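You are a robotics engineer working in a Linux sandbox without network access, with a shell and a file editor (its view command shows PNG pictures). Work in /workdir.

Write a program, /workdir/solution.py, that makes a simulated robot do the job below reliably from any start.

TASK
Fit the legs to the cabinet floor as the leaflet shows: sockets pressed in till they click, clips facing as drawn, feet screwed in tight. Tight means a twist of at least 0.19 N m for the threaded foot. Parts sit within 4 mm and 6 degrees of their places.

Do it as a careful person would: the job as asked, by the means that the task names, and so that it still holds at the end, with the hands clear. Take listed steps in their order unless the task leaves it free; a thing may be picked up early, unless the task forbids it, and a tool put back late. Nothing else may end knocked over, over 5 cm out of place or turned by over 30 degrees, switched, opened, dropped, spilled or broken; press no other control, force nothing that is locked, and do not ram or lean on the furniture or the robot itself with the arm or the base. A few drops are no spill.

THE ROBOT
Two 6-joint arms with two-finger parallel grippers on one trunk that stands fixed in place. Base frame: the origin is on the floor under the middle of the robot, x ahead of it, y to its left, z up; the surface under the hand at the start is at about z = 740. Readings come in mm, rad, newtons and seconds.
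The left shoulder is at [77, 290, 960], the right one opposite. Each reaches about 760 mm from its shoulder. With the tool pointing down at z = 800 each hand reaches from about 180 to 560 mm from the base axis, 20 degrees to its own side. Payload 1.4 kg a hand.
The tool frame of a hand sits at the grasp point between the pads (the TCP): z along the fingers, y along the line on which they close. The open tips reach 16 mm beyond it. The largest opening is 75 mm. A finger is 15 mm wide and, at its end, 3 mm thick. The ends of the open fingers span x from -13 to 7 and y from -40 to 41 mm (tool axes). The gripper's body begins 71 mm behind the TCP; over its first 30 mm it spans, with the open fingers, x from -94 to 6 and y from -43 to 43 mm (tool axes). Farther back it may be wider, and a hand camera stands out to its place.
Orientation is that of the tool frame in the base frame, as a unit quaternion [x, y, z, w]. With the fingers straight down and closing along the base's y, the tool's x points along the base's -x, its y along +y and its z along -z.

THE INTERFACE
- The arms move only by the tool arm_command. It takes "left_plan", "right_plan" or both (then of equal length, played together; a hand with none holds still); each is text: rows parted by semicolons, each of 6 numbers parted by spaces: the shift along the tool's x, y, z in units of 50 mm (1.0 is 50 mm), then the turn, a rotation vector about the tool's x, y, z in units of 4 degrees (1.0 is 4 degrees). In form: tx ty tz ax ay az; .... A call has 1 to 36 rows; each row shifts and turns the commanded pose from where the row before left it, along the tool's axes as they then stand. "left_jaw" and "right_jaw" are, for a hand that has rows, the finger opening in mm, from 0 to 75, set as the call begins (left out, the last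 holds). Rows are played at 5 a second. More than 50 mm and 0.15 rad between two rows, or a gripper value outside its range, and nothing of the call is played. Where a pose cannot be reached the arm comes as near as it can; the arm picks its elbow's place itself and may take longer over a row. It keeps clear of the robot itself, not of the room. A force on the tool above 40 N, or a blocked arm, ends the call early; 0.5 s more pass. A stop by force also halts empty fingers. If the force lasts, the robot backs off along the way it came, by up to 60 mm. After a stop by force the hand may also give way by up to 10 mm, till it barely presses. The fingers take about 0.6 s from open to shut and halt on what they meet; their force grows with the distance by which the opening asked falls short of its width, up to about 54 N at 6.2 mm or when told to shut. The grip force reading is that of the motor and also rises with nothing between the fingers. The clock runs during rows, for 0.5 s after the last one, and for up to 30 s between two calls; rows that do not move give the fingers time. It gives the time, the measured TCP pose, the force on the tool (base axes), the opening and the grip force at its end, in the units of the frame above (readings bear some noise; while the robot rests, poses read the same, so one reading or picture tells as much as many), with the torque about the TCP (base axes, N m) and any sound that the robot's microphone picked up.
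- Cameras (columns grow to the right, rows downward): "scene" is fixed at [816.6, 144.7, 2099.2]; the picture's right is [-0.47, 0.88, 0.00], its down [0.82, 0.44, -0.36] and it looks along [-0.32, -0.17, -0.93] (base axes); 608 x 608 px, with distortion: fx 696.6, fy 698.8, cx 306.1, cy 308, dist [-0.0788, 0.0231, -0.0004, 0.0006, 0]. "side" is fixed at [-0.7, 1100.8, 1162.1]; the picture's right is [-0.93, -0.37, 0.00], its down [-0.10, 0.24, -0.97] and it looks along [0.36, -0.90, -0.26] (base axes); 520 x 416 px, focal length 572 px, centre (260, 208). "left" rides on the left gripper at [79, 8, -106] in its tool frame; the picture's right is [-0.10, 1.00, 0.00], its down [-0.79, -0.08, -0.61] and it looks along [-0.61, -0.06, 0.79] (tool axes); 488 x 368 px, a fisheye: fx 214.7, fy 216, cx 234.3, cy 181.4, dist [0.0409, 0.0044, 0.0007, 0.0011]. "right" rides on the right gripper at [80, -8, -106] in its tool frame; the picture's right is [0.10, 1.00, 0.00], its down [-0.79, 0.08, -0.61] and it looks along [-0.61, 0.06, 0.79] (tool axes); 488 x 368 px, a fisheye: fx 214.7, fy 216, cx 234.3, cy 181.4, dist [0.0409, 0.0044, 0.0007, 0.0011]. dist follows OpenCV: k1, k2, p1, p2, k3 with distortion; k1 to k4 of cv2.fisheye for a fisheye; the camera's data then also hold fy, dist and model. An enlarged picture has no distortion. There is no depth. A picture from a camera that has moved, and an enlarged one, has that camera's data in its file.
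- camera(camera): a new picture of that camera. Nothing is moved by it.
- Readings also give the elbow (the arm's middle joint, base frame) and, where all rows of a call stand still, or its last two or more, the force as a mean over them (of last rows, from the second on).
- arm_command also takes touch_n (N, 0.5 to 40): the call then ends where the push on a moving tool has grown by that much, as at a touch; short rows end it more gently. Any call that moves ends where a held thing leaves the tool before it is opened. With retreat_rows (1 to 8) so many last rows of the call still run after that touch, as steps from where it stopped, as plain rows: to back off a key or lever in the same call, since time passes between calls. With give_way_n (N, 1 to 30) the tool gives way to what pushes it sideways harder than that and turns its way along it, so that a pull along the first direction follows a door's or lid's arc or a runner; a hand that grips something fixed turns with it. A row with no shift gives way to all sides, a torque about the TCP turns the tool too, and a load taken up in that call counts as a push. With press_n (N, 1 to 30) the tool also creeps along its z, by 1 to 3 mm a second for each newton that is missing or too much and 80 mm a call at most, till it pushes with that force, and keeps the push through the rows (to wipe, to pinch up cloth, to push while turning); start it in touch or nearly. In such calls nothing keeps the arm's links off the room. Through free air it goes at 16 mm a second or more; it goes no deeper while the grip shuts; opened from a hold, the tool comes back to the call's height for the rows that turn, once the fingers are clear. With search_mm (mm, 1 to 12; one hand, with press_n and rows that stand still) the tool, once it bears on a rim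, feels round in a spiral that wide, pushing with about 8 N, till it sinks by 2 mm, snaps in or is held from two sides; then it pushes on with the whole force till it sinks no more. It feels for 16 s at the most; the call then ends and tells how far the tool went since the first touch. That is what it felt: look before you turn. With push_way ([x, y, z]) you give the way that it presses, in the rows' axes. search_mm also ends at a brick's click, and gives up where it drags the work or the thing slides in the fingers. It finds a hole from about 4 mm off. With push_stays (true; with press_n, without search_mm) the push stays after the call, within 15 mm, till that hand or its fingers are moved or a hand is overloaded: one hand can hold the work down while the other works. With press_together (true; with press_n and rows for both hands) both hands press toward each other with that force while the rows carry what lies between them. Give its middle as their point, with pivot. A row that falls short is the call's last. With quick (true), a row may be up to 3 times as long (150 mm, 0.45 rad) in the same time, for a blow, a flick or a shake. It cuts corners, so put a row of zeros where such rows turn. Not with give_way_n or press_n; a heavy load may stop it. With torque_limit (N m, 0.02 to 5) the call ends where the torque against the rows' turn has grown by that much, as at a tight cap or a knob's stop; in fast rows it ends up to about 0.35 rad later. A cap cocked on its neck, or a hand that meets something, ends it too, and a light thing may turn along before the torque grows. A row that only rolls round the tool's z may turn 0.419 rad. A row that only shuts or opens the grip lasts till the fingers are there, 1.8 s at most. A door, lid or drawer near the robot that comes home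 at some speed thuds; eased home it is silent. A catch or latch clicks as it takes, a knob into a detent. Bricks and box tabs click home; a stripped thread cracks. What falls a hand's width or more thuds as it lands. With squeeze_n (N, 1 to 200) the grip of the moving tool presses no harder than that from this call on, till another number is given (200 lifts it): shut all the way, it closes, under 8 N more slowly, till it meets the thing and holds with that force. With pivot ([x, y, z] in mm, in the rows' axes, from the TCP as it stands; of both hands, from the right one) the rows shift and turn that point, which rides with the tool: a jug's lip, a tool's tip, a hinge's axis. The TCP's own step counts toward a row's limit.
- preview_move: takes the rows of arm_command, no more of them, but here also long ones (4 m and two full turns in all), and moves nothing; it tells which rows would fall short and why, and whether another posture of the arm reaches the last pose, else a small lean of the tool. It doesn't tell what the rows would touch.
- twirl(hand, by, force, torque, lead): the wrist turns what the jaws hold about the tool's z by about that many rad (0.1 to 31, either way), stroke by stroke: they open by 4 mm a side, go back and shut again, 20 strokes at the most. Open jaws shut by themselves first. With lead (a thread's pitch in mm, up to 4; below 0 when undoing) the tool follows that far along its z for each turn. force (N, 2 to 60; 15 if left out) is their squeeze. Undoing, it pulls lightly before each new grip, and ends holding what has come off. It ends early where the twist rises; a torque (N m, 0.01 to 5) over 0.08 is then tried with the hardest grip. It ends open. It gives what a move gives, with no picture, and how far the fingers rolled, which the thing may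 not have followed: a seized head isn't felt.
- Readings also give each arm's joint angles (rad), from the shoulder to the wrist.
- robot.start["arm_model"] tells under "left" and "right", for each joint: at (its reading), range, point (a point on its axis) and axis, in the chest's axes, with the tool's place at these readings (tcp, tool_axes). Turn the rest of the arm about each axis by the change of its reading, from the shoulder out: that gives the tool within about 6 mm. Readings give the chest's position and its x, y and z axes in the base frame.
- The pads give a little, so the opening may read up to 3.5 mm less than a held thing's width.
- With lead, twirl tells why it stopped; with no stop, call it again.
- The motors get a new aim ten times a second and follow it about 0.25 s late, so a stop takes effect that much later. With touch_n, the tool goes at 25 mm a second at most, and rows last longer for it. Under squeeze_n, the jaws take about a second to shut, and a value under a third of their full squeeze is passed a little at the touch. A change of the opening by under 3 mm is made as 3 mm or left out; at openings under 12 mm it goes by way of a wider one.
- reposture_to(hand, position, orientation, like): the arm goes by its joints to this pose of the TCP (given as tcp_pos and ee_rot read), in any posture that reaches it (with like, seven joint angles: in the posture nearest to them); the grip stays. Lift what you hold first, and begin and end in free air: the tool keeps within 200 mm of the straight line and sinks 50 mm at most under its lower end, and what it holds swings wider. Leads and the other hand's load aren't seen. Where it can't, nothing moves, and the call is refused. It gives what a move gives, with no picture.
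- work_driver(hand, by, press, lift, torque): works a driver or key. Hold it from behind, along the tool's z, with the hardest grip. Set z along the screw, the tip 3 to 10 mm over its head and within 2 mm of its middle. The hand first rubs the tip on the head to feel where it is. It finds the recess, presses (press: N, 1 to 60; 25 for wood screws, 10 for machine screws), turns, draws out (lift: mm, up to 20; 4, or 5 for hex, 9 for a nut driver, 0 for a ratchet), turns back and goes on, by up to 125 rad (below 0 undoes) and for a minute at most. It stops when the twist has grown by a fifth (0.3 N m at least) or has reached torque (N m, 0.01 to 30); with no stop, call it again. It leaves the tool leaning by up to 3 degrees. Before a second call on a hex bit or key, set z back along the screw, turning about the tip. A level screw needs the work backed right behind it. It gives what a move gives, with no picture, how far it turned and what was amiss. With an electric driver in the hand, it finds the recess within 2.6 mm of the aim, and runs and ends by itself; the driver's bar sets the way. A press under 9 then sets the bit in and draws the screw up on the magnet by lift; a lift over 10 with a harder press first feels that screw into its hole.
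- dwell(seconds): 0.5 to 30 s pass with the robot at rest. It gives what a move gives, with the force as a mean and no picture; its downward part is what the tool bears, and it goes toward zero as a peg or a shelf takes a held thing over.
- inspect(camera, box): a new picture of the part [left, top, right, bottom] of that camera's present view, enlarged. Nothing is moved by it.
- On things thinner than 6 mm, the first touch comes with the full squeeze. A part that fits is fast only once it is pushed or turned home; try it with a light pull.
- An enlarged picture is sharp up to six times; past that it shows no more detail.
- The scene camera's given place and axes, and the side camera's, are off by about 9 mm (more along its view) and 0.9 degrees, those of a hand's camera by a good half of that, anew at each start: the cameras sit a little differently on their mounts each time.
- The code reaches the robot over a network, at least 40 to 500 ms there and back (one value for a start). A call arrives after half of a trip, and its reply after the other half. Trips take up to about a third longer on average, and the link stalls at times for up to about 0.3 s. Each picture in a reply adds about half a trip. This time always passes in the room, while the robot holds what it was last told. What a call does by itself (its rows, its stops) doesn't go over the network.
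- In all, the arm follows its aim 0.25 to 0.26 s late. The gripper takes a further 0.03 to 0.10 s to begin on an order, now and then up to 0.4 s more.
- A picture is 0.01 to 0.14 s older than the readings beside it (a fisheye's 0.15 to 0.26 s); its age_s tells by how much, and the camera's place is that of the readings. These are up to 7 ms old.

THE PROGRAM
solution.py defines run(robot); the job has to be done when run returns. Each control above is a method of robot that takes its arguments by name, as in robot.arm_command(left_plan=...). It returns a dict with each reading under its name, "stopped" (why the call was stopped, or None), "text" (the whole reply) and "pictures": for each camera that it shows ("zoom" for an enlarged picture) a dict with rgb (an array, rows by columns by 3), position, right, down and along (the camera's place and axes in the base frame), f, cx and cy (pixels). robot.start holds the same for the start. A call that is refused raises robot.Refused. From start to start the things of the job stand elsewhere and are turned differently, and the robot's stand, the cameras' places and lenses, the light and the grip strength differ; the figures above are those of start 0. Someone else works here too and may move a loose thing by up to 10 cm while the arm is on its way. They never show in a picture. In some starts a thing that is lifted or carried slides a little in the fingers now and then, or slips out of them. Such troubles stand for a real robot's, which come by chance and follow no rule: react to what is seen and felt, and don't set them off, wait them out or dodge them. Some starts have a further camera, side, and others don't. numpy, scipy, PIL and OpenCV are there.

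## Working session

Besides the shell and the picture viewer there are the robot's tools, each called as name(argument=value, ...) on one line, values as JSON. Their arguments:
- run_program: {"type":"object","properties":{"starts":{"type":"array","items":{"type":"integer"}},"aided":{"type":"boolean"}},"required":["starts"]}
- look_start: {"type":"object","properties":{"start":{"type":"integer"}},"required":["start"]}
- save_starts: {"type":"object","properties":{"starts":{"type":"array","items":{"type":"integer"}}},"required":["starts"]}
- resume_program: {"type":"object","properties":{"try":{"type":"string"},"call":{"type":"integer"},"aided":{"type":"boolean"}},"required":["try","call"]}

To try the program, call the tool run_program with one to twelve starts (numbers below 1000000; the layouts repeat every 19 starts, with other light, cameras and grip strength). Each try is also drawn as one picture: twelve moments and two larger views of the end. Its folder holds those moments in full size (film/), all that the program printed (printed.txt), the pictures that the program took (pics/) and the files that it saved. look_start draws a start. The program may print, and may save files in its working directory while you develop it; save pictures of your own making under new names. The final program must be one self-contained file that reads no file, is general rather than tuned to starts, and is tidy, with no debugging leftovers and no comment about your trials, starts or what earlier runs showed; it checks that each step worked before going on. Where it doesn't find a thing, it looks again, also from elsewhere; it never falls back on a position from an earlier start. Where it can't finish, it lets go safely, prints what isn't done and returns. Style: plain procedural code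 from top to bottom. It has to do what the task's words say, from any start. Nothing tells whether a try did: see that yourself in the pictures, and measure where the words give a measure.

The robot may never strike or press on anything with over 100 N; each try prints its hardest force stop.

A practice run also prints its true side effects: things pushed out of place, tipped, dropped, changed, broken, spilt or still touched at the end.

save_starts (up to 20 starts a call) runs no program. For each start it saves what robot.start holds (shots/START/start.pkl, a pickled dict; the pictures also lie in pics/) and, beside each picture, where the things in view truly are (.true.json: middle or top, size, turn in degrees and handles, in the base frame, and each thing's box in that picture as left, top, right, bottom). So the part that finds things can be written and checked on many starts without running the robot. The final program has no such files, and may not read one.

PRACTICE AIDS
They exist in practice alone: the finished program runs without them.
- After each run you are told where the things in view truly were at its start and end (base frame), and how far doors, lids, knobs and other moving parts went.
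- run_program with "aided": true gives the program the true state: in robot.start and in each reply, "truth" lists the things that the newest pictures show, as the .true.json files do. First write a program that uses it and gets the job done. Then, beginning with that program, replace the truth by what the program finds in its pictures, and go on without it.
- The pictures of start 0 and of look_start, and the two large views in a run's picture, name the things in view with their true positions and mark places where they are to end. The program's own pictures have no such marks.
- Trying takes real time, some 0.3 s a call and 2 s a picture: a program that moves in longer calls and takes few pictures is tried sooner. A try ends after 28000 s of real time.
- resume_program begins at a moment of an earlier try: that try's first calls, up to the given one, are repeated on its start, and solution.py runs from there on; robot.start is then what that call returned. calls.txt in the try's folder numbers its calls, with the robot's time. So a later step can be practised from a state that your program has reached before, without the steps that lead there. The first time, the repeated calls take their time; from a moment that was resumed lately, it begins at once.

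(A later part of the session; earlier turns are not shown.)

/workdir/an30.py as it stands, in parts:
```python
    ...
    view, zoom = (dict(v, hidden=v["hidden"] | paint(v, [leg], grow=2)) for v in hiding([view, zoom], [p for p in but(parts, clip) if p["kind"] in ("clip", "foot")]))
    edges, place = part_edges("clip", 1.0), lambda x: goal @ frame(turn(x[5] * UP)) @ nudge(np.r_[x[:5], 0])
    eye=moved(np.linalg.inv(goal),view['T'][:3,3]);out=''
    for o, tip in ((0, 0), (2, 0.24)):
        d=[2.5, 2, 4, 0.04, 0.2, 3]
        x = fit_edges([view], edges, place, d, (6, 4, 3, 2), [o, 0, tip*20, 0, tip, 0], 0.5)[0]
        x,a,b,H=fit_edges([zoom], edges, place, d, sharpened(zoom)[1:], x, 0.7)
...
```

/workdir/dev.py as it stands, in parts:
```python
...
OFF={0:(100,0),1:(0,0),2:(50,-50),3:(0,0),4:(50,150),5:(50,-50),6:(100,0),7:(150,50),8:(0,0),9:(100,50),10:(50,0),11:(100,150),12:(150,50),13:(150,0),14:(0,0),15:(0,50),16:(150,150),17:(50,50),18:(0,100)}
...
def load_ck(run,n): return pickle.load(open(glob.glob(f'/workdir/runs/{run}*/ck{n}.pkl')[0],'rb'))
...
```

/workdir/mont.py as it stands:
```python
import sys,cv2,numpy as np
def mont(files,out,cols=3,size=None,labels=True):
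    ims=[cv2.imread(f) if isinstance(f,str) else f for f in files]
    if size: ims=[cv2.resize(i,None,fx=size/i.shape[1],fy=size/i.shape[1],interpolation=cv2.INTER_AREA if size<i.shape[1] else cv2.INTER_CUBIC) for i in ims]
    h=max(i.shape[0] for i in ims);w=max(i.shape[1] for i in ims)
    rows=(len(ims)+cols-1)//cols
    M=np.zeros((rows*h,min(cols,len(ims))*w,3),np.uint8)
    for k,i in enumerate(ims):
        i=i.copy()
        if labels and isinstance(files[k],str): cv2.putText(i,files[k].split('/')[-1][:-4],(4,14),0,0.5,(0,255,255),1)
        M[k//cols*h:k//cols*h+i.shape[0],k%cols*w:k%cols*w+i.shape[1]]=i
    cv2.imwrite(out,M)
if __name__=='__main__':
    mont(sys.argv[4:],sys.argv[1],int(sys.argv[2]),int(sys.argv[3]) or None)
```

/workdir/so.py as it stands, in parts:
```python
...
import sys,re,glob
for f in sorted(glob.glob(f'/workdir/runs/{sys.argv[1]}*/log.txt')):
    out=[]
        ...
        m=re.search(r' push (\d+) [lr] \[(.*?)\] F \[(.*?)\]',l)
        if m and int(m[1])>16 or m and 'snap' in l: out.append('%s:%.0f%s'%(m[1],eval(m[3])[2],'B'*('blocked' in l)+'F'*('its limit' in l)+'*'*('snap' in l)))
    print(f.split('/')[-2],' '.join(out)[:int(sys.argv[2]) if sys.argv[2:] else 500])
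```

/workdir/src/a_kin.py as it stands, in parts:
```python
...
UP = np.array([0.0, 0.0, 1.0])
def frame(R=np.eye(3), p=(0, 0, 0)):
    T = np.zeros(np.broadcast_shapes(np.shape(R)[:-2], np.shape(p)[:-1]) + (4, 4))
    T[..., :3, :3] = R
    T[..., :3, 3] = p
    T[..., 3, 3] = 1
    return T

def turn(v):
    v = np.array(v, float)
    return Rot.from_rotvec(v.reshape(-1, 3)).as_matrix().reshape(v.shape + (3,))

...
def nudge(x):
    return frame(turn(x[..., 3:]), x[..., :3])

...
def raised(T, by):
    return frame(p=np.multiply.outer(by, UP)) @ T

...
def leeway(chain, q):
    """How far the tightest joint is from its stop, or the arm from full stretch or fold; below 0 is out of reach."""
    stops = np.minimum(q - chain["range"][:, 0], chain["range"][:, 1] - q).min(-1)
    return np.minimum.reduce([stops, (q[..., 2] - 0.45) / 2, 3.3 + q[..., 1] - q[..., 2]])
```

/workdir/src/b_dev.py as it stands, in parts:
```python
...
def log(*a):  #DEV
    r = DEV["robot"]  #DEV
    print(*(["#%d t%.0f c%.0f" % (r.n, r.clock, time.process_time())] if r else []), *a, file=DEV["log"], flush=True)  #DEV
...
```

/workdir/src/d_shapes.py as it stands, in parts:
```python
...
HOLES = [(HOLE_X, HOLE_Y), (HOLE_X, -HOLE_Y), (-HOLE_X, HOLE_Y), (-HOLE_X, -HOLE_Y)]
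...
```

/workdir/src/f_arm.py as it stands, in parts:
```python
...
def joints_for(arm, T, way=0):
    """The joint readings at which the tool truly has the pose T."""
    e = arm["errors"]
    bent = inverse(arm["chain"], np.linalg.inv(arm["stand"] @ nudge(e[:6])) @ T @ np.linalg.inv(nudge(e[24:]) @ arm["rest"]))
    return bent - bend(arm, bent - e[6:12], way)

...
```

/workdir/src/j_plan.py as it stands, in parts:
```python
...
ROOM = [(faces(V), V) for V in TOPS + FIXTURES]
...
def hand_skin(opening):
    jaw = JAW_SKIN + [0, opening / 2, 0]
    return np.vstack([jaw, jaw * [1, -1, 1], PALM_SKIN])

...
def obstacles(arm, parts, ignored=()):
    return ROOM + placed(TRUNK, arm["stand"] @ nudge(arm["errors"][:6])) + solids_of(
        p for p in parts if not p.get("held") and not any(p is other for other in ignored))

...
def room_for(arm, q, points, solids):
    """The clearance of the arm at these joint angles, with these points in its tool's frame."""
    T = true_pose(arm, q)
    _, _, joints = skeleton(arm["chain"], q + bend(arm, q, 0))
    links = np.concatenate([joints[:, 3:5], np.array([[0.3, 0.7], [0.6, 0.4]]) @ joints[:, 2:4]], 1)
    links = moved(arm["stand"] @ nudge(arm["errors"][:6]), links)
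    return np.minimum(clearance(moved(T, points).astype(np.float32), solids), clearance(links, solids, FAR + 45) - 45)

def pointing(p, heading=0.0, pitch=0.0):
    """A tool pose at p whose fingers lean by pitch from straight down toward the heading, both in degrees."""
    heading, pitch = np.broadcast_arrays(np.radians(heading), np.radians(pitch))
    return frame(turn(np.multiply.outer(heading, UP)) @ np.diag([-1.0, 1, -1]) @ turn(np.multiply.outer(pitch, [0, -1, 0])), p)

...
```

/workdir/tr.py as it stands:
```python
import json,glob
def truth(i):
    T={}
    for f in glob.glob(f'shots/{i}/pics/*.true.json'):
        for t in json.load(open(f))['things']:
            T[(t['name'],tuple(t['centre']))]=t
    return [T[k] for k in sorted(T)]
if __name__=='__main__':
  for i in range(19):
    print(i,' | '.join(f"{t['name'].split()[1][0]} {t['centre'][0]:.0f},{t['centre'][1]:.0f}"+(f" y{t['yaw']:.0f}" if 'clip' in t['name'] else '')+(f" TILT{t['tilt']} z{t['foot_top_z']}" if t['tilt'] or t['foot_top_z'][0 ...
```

```bash
cd /workdir; cat t6.py | head -30; cat > an31.py <<'EOF'
from dev import *
arms0,parts,_,_=load_ck('034_start40',494)
for p in parts:
    if p['kind']=='foot': p['T']=raised(p['T'],-13)
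print([ (p['kind'],p['T'][2,3]) for p in parts][::4], arms0[0]['chain']['range'].T)
def cands():
    G=[]
    for pitch in range(-70,71,10):
        for s in (-1,1):
            for h in (90,-90):
                if np.sin(np.radians(h))*pitch*s<=0: G.append(('F%+d h%d p%d'%(s,h,pitch),pointing([33.15,s*14,5],h,pitch)@frame(p=[0,0,-11]),4.7))
        for h in (0,180):
            G.append(('E h%d p%d'%(h,pitch),pointing([33,0,7],h,pitch)@frame(p=[0,0,-9]),44))
            G.append(('R h%d p%d'%(h,pitch),pointing([0,0,8],h,pitch)@frame(p=[0,0,-9]),41.2))
    return G
G=cands()
for lay in sorted(set(OFF.values())):
    out=[]
    for clip in [p for p in parts if p['kind']=='clip']:
        res=[]
        for a in arms0:
            arm=dict(a,errors=a['errors']*0,rest=np.eye(4),stand=frame(p=[-335-lay[0],105-lay[1],0]))
            solids=obstacles(arm,parts,[clip])
            for n,g,w in G:
                T=frame(p=2.7*clip['T'][:3,0])@clip['T']@g
                Ts=np.array([T@frame(p=[0,0,-b]) for b in (0,20,45)])
                Q=joints_for(arm,Ts)
                if leeway(arm['chain'],Q).min()<0.06: continue
                r=room_for(arm,Q,hand_skin(w+11),solids).min()
                if r>2.5: res.append((round(r),a['hand'][0]+n))
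        res.sort(reverse=True)
        kinds=sorted(set(n.split(' p')[0] for r,n in res))
        out.append(' '.join(k.replace(' ','')+':%d'%max(r for r,n in res if n.startswith(k+' ')) for k in kinds))
    print(lay,' | '.join(out))
EOF
python3 an31.py
```

```text
from dev import *
import sys
class R: pass
JOB=[('socket',h,759,0,25) for h in HOLES]+[('tube',h,774,0,40) for h in HOLES]+[('clip',HOLES[0],800,90,92),('clip',HOLES[2],800,90,92),('clip',HOLES[2],814,180,80),('clip',HOLES[3],800,180,92)]+[('foot',h,861,0,32) for h in HOLES]
print({k:len(g) for k,g in GRIPS.items()},len(hand_skin(50)))
for i in [int(a) for a in sys.argv[1:]]:
    rb=R();rb.start=pickle.load(open(f'shots/{i}/start.pkl','rb'));S=frame(p=-centre(i))
    arms=[make_arm(rb,h,S) for h in('left','right')]
    parts=[true_part(t,centre(i)) for t in truth(i)]
    if any(p['tilt']>2 for p in parts):
        n=next(k for k in SETS+[0] if k%19==i or k==0)
        if n:
            import os
            if not os.path.exists(f'/tmp/f{n}.pkl'):
                V=survey_data(n)[0];pickle.dump(find_parts([v for k,v in V.items() if k!='scene'],[]),open(f'/tmp/f{n}.pkl','wb'))
            F=pickle.load(open(f'/tmp/f{n}.pkl','rb'))
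        for p in parts:
            if p['tilt']>2: p['T']=min(F,key=lambda f:np.linalg.norm(middle(f)-p['centre']))['T'] if n else resting('foot',(0,180),0,*p['centre'][:2])
            if p['tilt']==90 and p['T'][0,2]<0: p['T']=p['T']@frame(turn([0,np.pi,0]),[0,0,105])
    out=[];t0=time.time();import io,contextlib
    for kind,hole,z,yaw,rise in JOB:
        goal=frame(turn(np.radians(yaw)*UP),[*hole,z]);leg=[p for p in parts if p.get('hole')==hole]
        for n in range(4):
            with contextlib.redirect_stdout(io.StringIO()) as f: m=plan_move(arms,parts,[p for p in parts if p['kind']==kind and 'hole' not in p],goal,rise,leg)
            if m is None: out.append(kind[0]+'-NONE');break
            arm,part,tool,g,st=m
            out.append('%s%s%.0f/%s'%(kind[0],arm['hand'][0].upper(),np.degrees(np.arccos(min(1,-tool[2,2]))),f.getvalue().split()[1][:-2])+('>' if st is not None else ''))
            if st is None: part.update(T=goal,hole=hole);break
            part['T']=st
    print(i,'%.0fs'%(time.time()-t0),' '.join(out),flush=True)
[('socket', np.float64(759.0)), ('tube', np.float64(774.0005965687508)), ('foot', np.float64(848.0)), ('clip', np.float64(800.0))] [[-2.58 -1.54  0.03 -1.54  0.03 -2.06]
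 [ 3.02  2.06  3.05  1.54  3.11  2.06]]
(0, 0) lEh0:19 lEh180:19 lRh0:6 lRh180:4 rRh0:4 |  | lEh0:4 rEh0:4 | lEh0:9 lEh180:9
(0, 50) lEh0:19 lEh180:19 lRh0:6 lRh180:4 rRh0:4 |  | lEh180:5 rEh0:4 rEh180:5 | lEh0:9 lEh180:9
(0, 100) lEh0:19 lEh180:19 lRh0:6 lRh180:4 rRh0:4 |  | lEh180:5 rEh0:4 rEh180:5 | lEh0:9 lEh180:8
(50, -50) lEh0:19 lEh180:19 lRh180:4 rRh0:4 | lF-1h90:8 rF+1h90:9 rF-1h-90:9 | lEh0:8 lEh180:5 lF-1h90:8 rEh0:8 rEh180:5 rF+1h-90:9 | lEh180:9 rEh0:8
(50, 0) lEh0:19 lEh180:19 lRh0:6 lRh180:4 rRh0:4 | lF-1h90:8 rF+1h90:9 rF-1h-90:9 | lEh180:5 lF-1h90:8 rEh0:8 rEh180:5 rF+1h-90:9 | lEh0:9 lEh180:9
(50, 50) lEh0:19 lEh180:19 lRh0:6 lRh180:4 rRh0:4 | lF-1h90:8 rF+1h90:9 rF-1h-90:9 | lEh180:5 lF+1h90:7 lF-1h-90:7 lF-1h90:8 rEh0:8 rEh180:5 rF+1h-90:9 | lEh0:9 lEh180:9
(50, 150) lEh0:19 lEh180:19 lRh0:6 lRh180:4 rRh0:4 | lEh0:4 lF-1h90:8 rF+1h-90:8 rF+1h90:9 rF-1h-90:9 | lEh180:5 lF+1h90:8 lF-1h-90:7 rF+1h-90:9 | lEh0:9 lEh180:7
(100, 0) lEh0:19 lEh180:19 lRh0:6 lRh180:4 rRh0:4 | lF-1h90:8 rF+1h90:9 rF-1h-90:9 | lEh180:5 lF-1h-90:6 lF-1h90:8 rEh0:6 rEh180:5 rF+1h-90:9 | lEh0:9 lEh180:9 rF+1h90:3
(100, 50) lEh0:19 lEh180:19 lRh0:6 lRh180:4 rRh0:4 | lF-1h90:8 lRh0:3 rF+1h-90:3 rF+1h90:9 rF-1h-90:9 | lEh180:5 lF-1h-90:7 lF-1h90:8 rEh0:9 rEh180:5 rF+1h-90:9 | lEh0:9 lEh180:9 rF+1h90:3
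(100, 150) lEh0:19 lEh180:19 lRh0:6 lRh180:4 | lEh0:15 lF-1h90:8 lRh0:3 rF+1h-90:8 rF+1h90:9 rF-1h-90:9 | lEh180:5 lF+1h90:8 lF-1h-90:7 lF-1h90:3 rEh0:6 rF+1h-90:9 | lEh0:9 lEh180:8
(150, 0) lEh0:19 lEh180:19 lRh0:6 lRh180:4 rRh0:4 | lF-1h90:8 rEh180:7 rF+1h90:9 rF-1h-90:9 | lEh180:10 lF-1h-90:7 lF-1h90:8 rEh180:10 rF+1h-90:9 | lEh0:9 lEh180:9 lF+1h-90:4 rF+1h-90:4
(150, 50) lEh0:19 lEh180:19 lRh0:6 lRh180:4 | lEh0:14 lF-1h90:8 lRh180:6 rEh180:7 rF+1h-90:3 rF+1h90:9 rF-1h-90:9 rRh180:4 | lEh180:10 lF-1h-90:7 lF-1h90:8 rEh180:10 rF+1h-90:9 | lEh0:9 lEh180:9 lF+1h-90:4 rF+1h-90:4
(150, 150) lEh0:19 lEh180:4 lRh0:3 | lEh180:7 lF-1h90:8 lRh180:6 rEh180:7 rF+1h-90:8 rF+1h90:9 rRh180:6 | lEh180:10 lF+1h90:8 lF-1h-90:7 lF-1h90:3 rEh0:10 rF+1h-90:9 | lEh0:9 lEh180:8 rF+1h-90:4
```

```bash
cd /workdir; cat > tight.py <<'EOF'
# tight.py run : per leg, foot-vs-tube angle gained per stroke (true), tube spin, lean, twist read
import sys,re,glob
w=lambda a:(a+180)%360-180
for f in sorted(glob.glob(f'/workdir/runs/{sys.argv[1]}*/log.txt')):
    print(f.split('/')[-2],end='');last=None;foot=None
    for l in open(f):
        t=re.sub(r'^#\d+ t\d+ c\d+ +','',l)
        if t.startswith('strokes'): print('\n ',re.sub(r'\.0|\(|\)|,','',t[8:].strip()),end=': ');last=None;n=0
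        m=re.match(r'(turn|tight) (.*?) [lr] \[.*?F \[(.*?)\]',t)
        if m: tag=(m[1],m[2],eval(m[3])[2],'B'*('blocked' in t)+'F'*('its limit' in t))
        m=re.match(r'truth (turn|tight) foot.*tilt (\d+)/.*yaw (-?\d+).*?\[(\d+)',t)
        if m: foot=(int(m[3]),int(m[4]),int(m[2]));continue
        m=re.match(r'truth +tube.*tilt (\d+)/.*yaw (-?\d+)',t)
        if m and foot:
            rel=foot[0]-int(m[2]);n+=1
            if last and (tag[0]=='tight' or foot[1]<=850): print('%s[%s F%.0f%s z%d t%s r%+d s%+d]'%(tag[0][1],tag[1],tag[2],tag[3],foot[1]%10,m[1],-w(rel-last[0]),-w(int(m[2])-last[1])),end=' ')
            last=(rel,int(m[2]))
        foot=None if not t.startswith('truth t') else foot
    print()
EOF
python3 tight.py 034_start4 | cut -c1-260;  python3 tight.py 034_start53 | cut -c1-260
```

```text
034_start40
  85 -160 right 17 pitch 0: u[0.11 F16 z0 t1 r+148 s+12] u[0.09 F16 z8 t1 r+147 s+13] u[0.15 F16 z9 t1 r+20 s+19] i[5.0 33 0.31 F30 z7 t5 r+12 s+26] i[5.6 33 0.38 F29 z6 t6 r+5 s+36] 
  -85 160 left 17 pitch 0: u[0.09 F15 z0 t1 r+147 s+13] u[0.12 F16 z8 t1 r+147 s+13] u[0.17 F14 z8 t1 r+18 s+21] i[5.0 36 0.26 F32 z6 t4 r+15 s+24] i[5.6 36 0.31 F31 z7 t5 r+6 s+33] i[6.2 36 0.30 F32 z6 t5 r+1 s+37] i[6.8 36 0.30 F31 z6 t5 r+1 s+38] 
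  85 160 left 14 pitch 25: u[0.17 F17 z9 t1 r+122 s+8] u[0.14 F16 z8 t1 r+84 s+35] i[5.0 27 0.29 F24 z7 t5 r+13 s+26] i[5.6 27 0.36 F24 z6 t5 r+2 s+37] i[5.6 27 0.34 F24 z6 t6 r+1 s+39] 
  -85 -160 right 17 pitch 0: u[0.10 F15 z9 t1 r+147 s+13] u[0.15 F15 z8 t3 r+29 s+11] i[5.0 36 0.40 F30 z6 t7 r+20 s+20] i[5.0 36 0.35 F30 z5 t6 r+0 s+39] 
034_start43
  85 -160 right 17 pitch 5: u[0.09 F16 z0 t1 r+150 s+10] u[0.08 F14 z9 t1 r+149 s+10] u[0.15 F17 z9 t1 r+11 s+28] i[5.0 34 0.28 F30 z7 t3 r+13 s+25] i[5.6 34 0.21 F29 z7 t3 r+0 s+41] i[6.2 34 0.32 F32 z7 t4 r+2 s+37] i[6.8 34 0.37 F31 z6 t5 r+8 s+31] 
  85 160 left 13 pitch 25: u[0.10 F18 z0 t1 r+111 s+8] u[0.14 F17 z9 t1 r+113 s+7] u[0.15 F17 z8 t1 r+52 s+28] i[5.0 27 0.37 F25 z6 t5 r+13 s+25] i[5.0 27 0.24 F26 z6 t6 r+2 s+38] i[5.6 27 0.39 F25 z5 t6 r+7 s+32] i[5.6 27 0.34 F24 z6 t6 r+0 s+39] 
  -85 160 left 17 pitch 0: u[0.12 F14 z9 t0 r+149 s+10] u[0.15 F15 z9 t0 r+5 s+35] i[5.0 36 0.23 F32 z7 t5 r+17 s+22] i[5.6 36 0.36 F32 z5 t6 r+7 s+33] i[5.6 36 0.33 F33 z6 t6 r-1 s+40] 
  -85 -160 right 17 pitch 0: u[0.09 F17 z0 t1 r+148 s+13] u[0.09 F17 z9 t1 r+149 s+11] u[0.15 F13 z8 t1 r+18 s+21] i[5.0 36 0.34 F32 z7 t4 r+15 s+24] i[5.6 36 0.39 F32 z6 t5 r+5 s+34] 
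034_start47
034_start49
034_start53
  85 -160 right 17 pitch 0: u[0.08 F14 z0 t1 r+150 s+10] u[0.07 F15 z9 t1 r+150 s+10] u[0.16 F17 z9 t0 r+8 s+31] i[5.0 36 0.41 F32 z7 t4 r+15 s+24] i[5.0 36 0.35 F32 z7 t4 r-1 s+39] 
  85 160 left 17 pitch 5: u[0.06 F15 z0 t2 r+149 s+11] u[0.10 F14 z8 t1 r+150 s+10] u[0.14 F17 z8 t1 r+16 s+24] i[5.0 33 0.32 F30 z7 t3 r+10 s+30] i[5.6 33 0.34 F29 z7 t3 r+1 s+39] 
  -85 160 left 17 pitch 0: u[0.04 F14 z0 t2 r+145 s+15] u[0.07 F14 z8 t2 r+147 s+13] u[0.14 F14 z7 t3 r+28 s+12] i[5.0 36 0.38 F30 z6 t5 r+14 s+26] i[5.0 36 0.37 F31 z6 t6 r+5 s+34] 
  -85 -160 right 17 pitch 0: u[0.10 F15 z0 t1 r+151 s+9] u[0.07 F15 z9 t0 r+150 s+10] u[0.14 F16 z9 t0 r+6 s+34] i[5.0 36 0.33 F31 z7 t5 r+14 s+25] i[5.6 36 0.44 F30 z5 t6 r+9 s+31] 
```

```bash
cd /workdir; python3 - <<'EOF'
s=open('an30.py').read()
s=s.replace("goal @ frame(turn(x[5] * UP)) @ nudge(np.r_[x[:5], 0])","goal @ frame(turn(x[5] * UP)) @ frame(turn([x[3],x[4],0]),[20.3,x[1],x[2]]) @ frame(p=[x[0]-20.3,0,0])")
s=s.replace("d=[2.5, 2, 4, 0.04, 0.2, 3]","d=[3, 2, 1.5, 0.03, 0.5, 3]").replace("[o, 0, tip*20, 0, tip, 0]","[0, 0, 0, 0, tip, 0]").replace("((0, 0), (2, 0.24))","((0, 0.06), (2, 0.22))")
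open('an30.py','w').write(s)
EOF
python3 an30.py | cut -c1-175
cat > an32.py <<'EOF'
from dev import *
arms0,parts,_,_=load_ck('034_start40',494)
for p in parts:
    if p['kind']=='foot': p['T']=raised(p['T'],-13)
clip=[p for p in parts if p['kind']=='clip' and p['hole']==HOLES[3]][0]
G=[]
for pitch in range(-70,71,5):
  for roll in (-20,-10,-5,0,5,10,20):
    for s in (-1,1):
        for h in (90,-90):
            if np.sin(np.radians(h))*pitch*s<=0 and abs(roll)<15: G.append(('F%+d h%d p%d r%d'%(s,h,pitch,roll),frame(turn([0,np.radians(roll),0]),[33.15,s*14,5])@pointing([0,0,0],h,pitch)@frame(p=[0,0,-11]),4.7))
    for h in (0,180):
        G.append(('E h%d p%d r%d'%(h,pitch,roll),frame(turn([np.radians(roll),0,0]),[34,0,8])@pointing([0,0,0],h,pitch)@frame(p=[0,0,-9]),44))
        G.append(('R h%d p%d r%d'%(h,pitch,roll),frame(turn([0,0,np.radians(roll)]),[0,0,8])@pointing([0,0,0],h,pitch)@frame(p=[0,0,-9]),41.2))
for lay in [(0,0),(0,50),(0,100)]:
    res=[]
    for a in arms0:
        arm=dict(a,errors=a['errors']*0,rest=np.eye(4),stand=frame(p=[-335-lay[0],105-lay[1],0]))
        solids=obstacles(arm,parts,[clip]);tr=solids[len(ROOM):len(ROOM)+4];rest=solids[:len(ROOM)]+solids[len(ROOM)+4:]
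        for n,g,w in G:
            T=frame(p=2.7*clip['T'][:3,0])@clip['T']@g
            Ts=np.array([T@frame(p=[0,0,-b]) for b in (0,20,40)])
            Q=joints_for(arm,Ts);lw=leeway(arm['chain'],Q).min()
            if lw<0.03: continue
            r=room_for(arm,Q,hand_skin(w+11),rest).min()
            if r>2: res.append((round(room_for(arm,Q,hand_skin(w+11),tr).min()),round(r),round(lw,2),a['hand'][0]+n))
    res.sort(reverse=True);print(lay,[(int(a),int(b),float(c),d) for a,b,c,d in res[:14]])
EOF
python3 an32.py
```

```text
347 [140.  -2. 161.]  (-2.2 0.1 -1.8 | 0.1 14.1 -0.4) 227/263 sd0.4 (-2.2 0.0 -1.8 | 0.1 14.1 -0.4) 220/263 sd0.4 c(0 13 z796 t16 y180)
350 [ 20. 126. 162.]  (-1.0 0.5 1.3 | 1.0 13.8 0.1) 134/158 sd0.4 (-1.0 0.5 1.3 | 1.0 13.8 0.1) 134/158 sd0.4 c(0 13 z796 t16 y180)
353 [126. -60. 165.]  (-0.4 -0.3 -0.4 | 0.2 13.1 -0.4) 168/242 sd0.6 (0.3 -0.5 0.2 | -0.5 12.0 1.3) 167/241 sd0.4 c(0 13 z796 t16 y180)
418 [141.   2. 164.]  (-1.5 0.0 -0.8 | 0.7 11.4 -4.9) 161/258 sd0.4 (-1.5 0.0 -0.8 | 0.7 11.4 -4.9) 160/258 sd0.4 c(1 14 z797 t12 y175)
421 [ 14. 127. 163.]  (0.1 -0.1 1.6 | 2.3 10.6 -4.3) 127/151 sd0.4 (0.1 0.1 1.7 | 2.3 10.7 -4.2) 125/151 sd0.4 c(1 14 z797 t12 y175)
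424 [ 15. -88. 186.]  (-0.6 -1.5 1.6 | -0.4 11.4 -4.5) 154/184 sd0.3 (-0.6 -1.6 1.6 | -0.4 11.4 -4.5) 152/184 sd0.3 c(1 14 z797 t12 y175)
496 [138.   1. 164.]  (-0.5 -0.3 -0.1 | -0.8 12.2 5.1) 116/189 sd0.5 (-0.5 -0.3 -0.2 | -0.8 12.3 5.1) 117/189 sd0.5 (-14 -1 z810 t14 y-84)
499 [ 13. 128. 163.]  (-0.1 0.2 0.8 | 0.8 10.7 5.9) 114/134 sd0.4 (-0.1 0.2 0.8 | 0.8 10.7 5.9) 113/134 sd0.4 (-14 -1 z810 t14 y-84)
502 [  57. -117.  163.]  (0.9 0.9 0.5 | -0.5 5.4 2.8) 64/123 sd0.5 (-0.1 -0.3 -0.0 | -0.2 13.5 5.6) 78/116 sd0.4 (-14 -1 z810 t14 y-84)
571 [107.   2. 184.]  (-0.9 -1.0 0.5 | 1.2 7.2 -5.0) 133/242 sd0.4 (-1.0 -1.1 0.3 | 0.5 7.3 -4.6) 136/243 sd0.4 c(-13 2 z798 t9 y-94)
574 [ 15.  90. 185.]  (-1.2 -0.5 1.9 | -0.5 7.2 -4.2) 139/163 sd0.4 (-1.1 -0.6 1.7 | -0.8 7.3 -4.3) 135/163 sd0.4 c(-13 2 z798 t9 y-94)
577 [ 16. -90. 186.]  (-0.7 -2.5 1.0 | -3.1 6.0 -4.4) 136/179 sd0.4 (-0.6 -2.4 0.9 | -3.0 6.0 -4.4) 137/180 sd0.4 c(-13 2 z798 t9 y-94)
(0, 0) [(6, 4, 0.52, 'rF-1 h-90 p-20 r-10'), (6, 4, 0.51, 'rF+1 h90 p-20 r-10'), (4, 9, 0.53, 'rF+1 h90 p-25 r-10'), (4, 9, 0.49, 'rF-1 h-90 p-25 r-10'), (4, 3, 0.61, 'lF-1 h90 p55 r-10'), (3, 9, 0.66, 'lF-1 h90 p60 r-10'), (3, 9, 0.56, 'rF+1 h90 p-30 r-10'), (3, 9, 0.45, 'rF-1 h-90 p-30 r-10'), (2, 2, 0.57, 'rF-1 h-90 p-20 r-5'), (2, 2, 0.45, 'rF+1 h90 p-20 r-5'), (1, 9, 0.55, 'rF+1 h90 p-35 r-10'), (1, 9, 0.53, 'rF-1 h-90 p-25 r-5'), (1, 9, 0.47, 'rF+1 h90 p-25 r-5'), (1, 9, 0.41, 'rF-1 h-90 p-35 r-10')]
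(0, 50) [(6, 4, 0.46, 'rF-1 h-90 p-20 r-10'), (6, 4, 0.43, 'rF+1 h90 p-20 r-10'), (4, 9, 0.44, 'rF+1 h90 p-25 r-10'), (4, 9, 0.41, 'rF-1 h-90 p-25 r-10'), (4, 3, 0.74, 'lF-1 h90 p55 r-10'), (3, 9, 0.78, 'lF-1 h90 p60 r-10'), (3, 9, 0.45, 'rF+1 h90 p-30 r-10'), (3, 9, 0.36, 'rF-1 h-90 p-30 r-10'), (2, 2, 0.51, 'rF-1 h-90 p-20 r-5'), (2, 2, 0.37, 'rF+1 h90 p-20 r-5'), (1, 9, 0.46, 'rF-1 h-90 p-25 r-5'), (1, 9, 0.46, 'rF+1 h90 p-35 r-10'), (1, 9, 0.37, 'rF+1 h90 p-25 r-5'), (1, 9, 0.31, 'rF-1 h-90 p-35 r-10')]
(0, 100) [(6, 4, 0.39, 'rF-1 h-90 p-20 r-10'), (6, 4, 0.38, 'rF+1 h90 p-20 r-10'), (4, 9, 0.38, 'rF+1 h90 p-25 r-10'), (4, 9, 0.33, 'rF-1 h-90 p-25 r-10'), (4, 3, 0.81, 'lF-1 h90 p55 r-10'), (4, 3, 0.21, 'rF+1 h-90 p55 r-10'), (3, 9, 0.72, 'lF-1 h90 p60 r-10'), (3, 9, 0.37, 'rF+1 h90 p-30 r-10'), (3, 9, 0.26, 'rF-1 h-90 p-30 r-10'), (3, 9, 0.06, 'rF+1 h-90 p60 r-10'), (2, 2, 0.44, 'rF-1 h-90 p-20 r-5'), (2, 2, 0.33, 'rF+1 h90 p-20 r-5'), (1, 9, 0.38, 'rF-1 h-90 p-25 r-5'), (1, 9, 0.37, 'rF+1 h90 p-35 r-10')]
```

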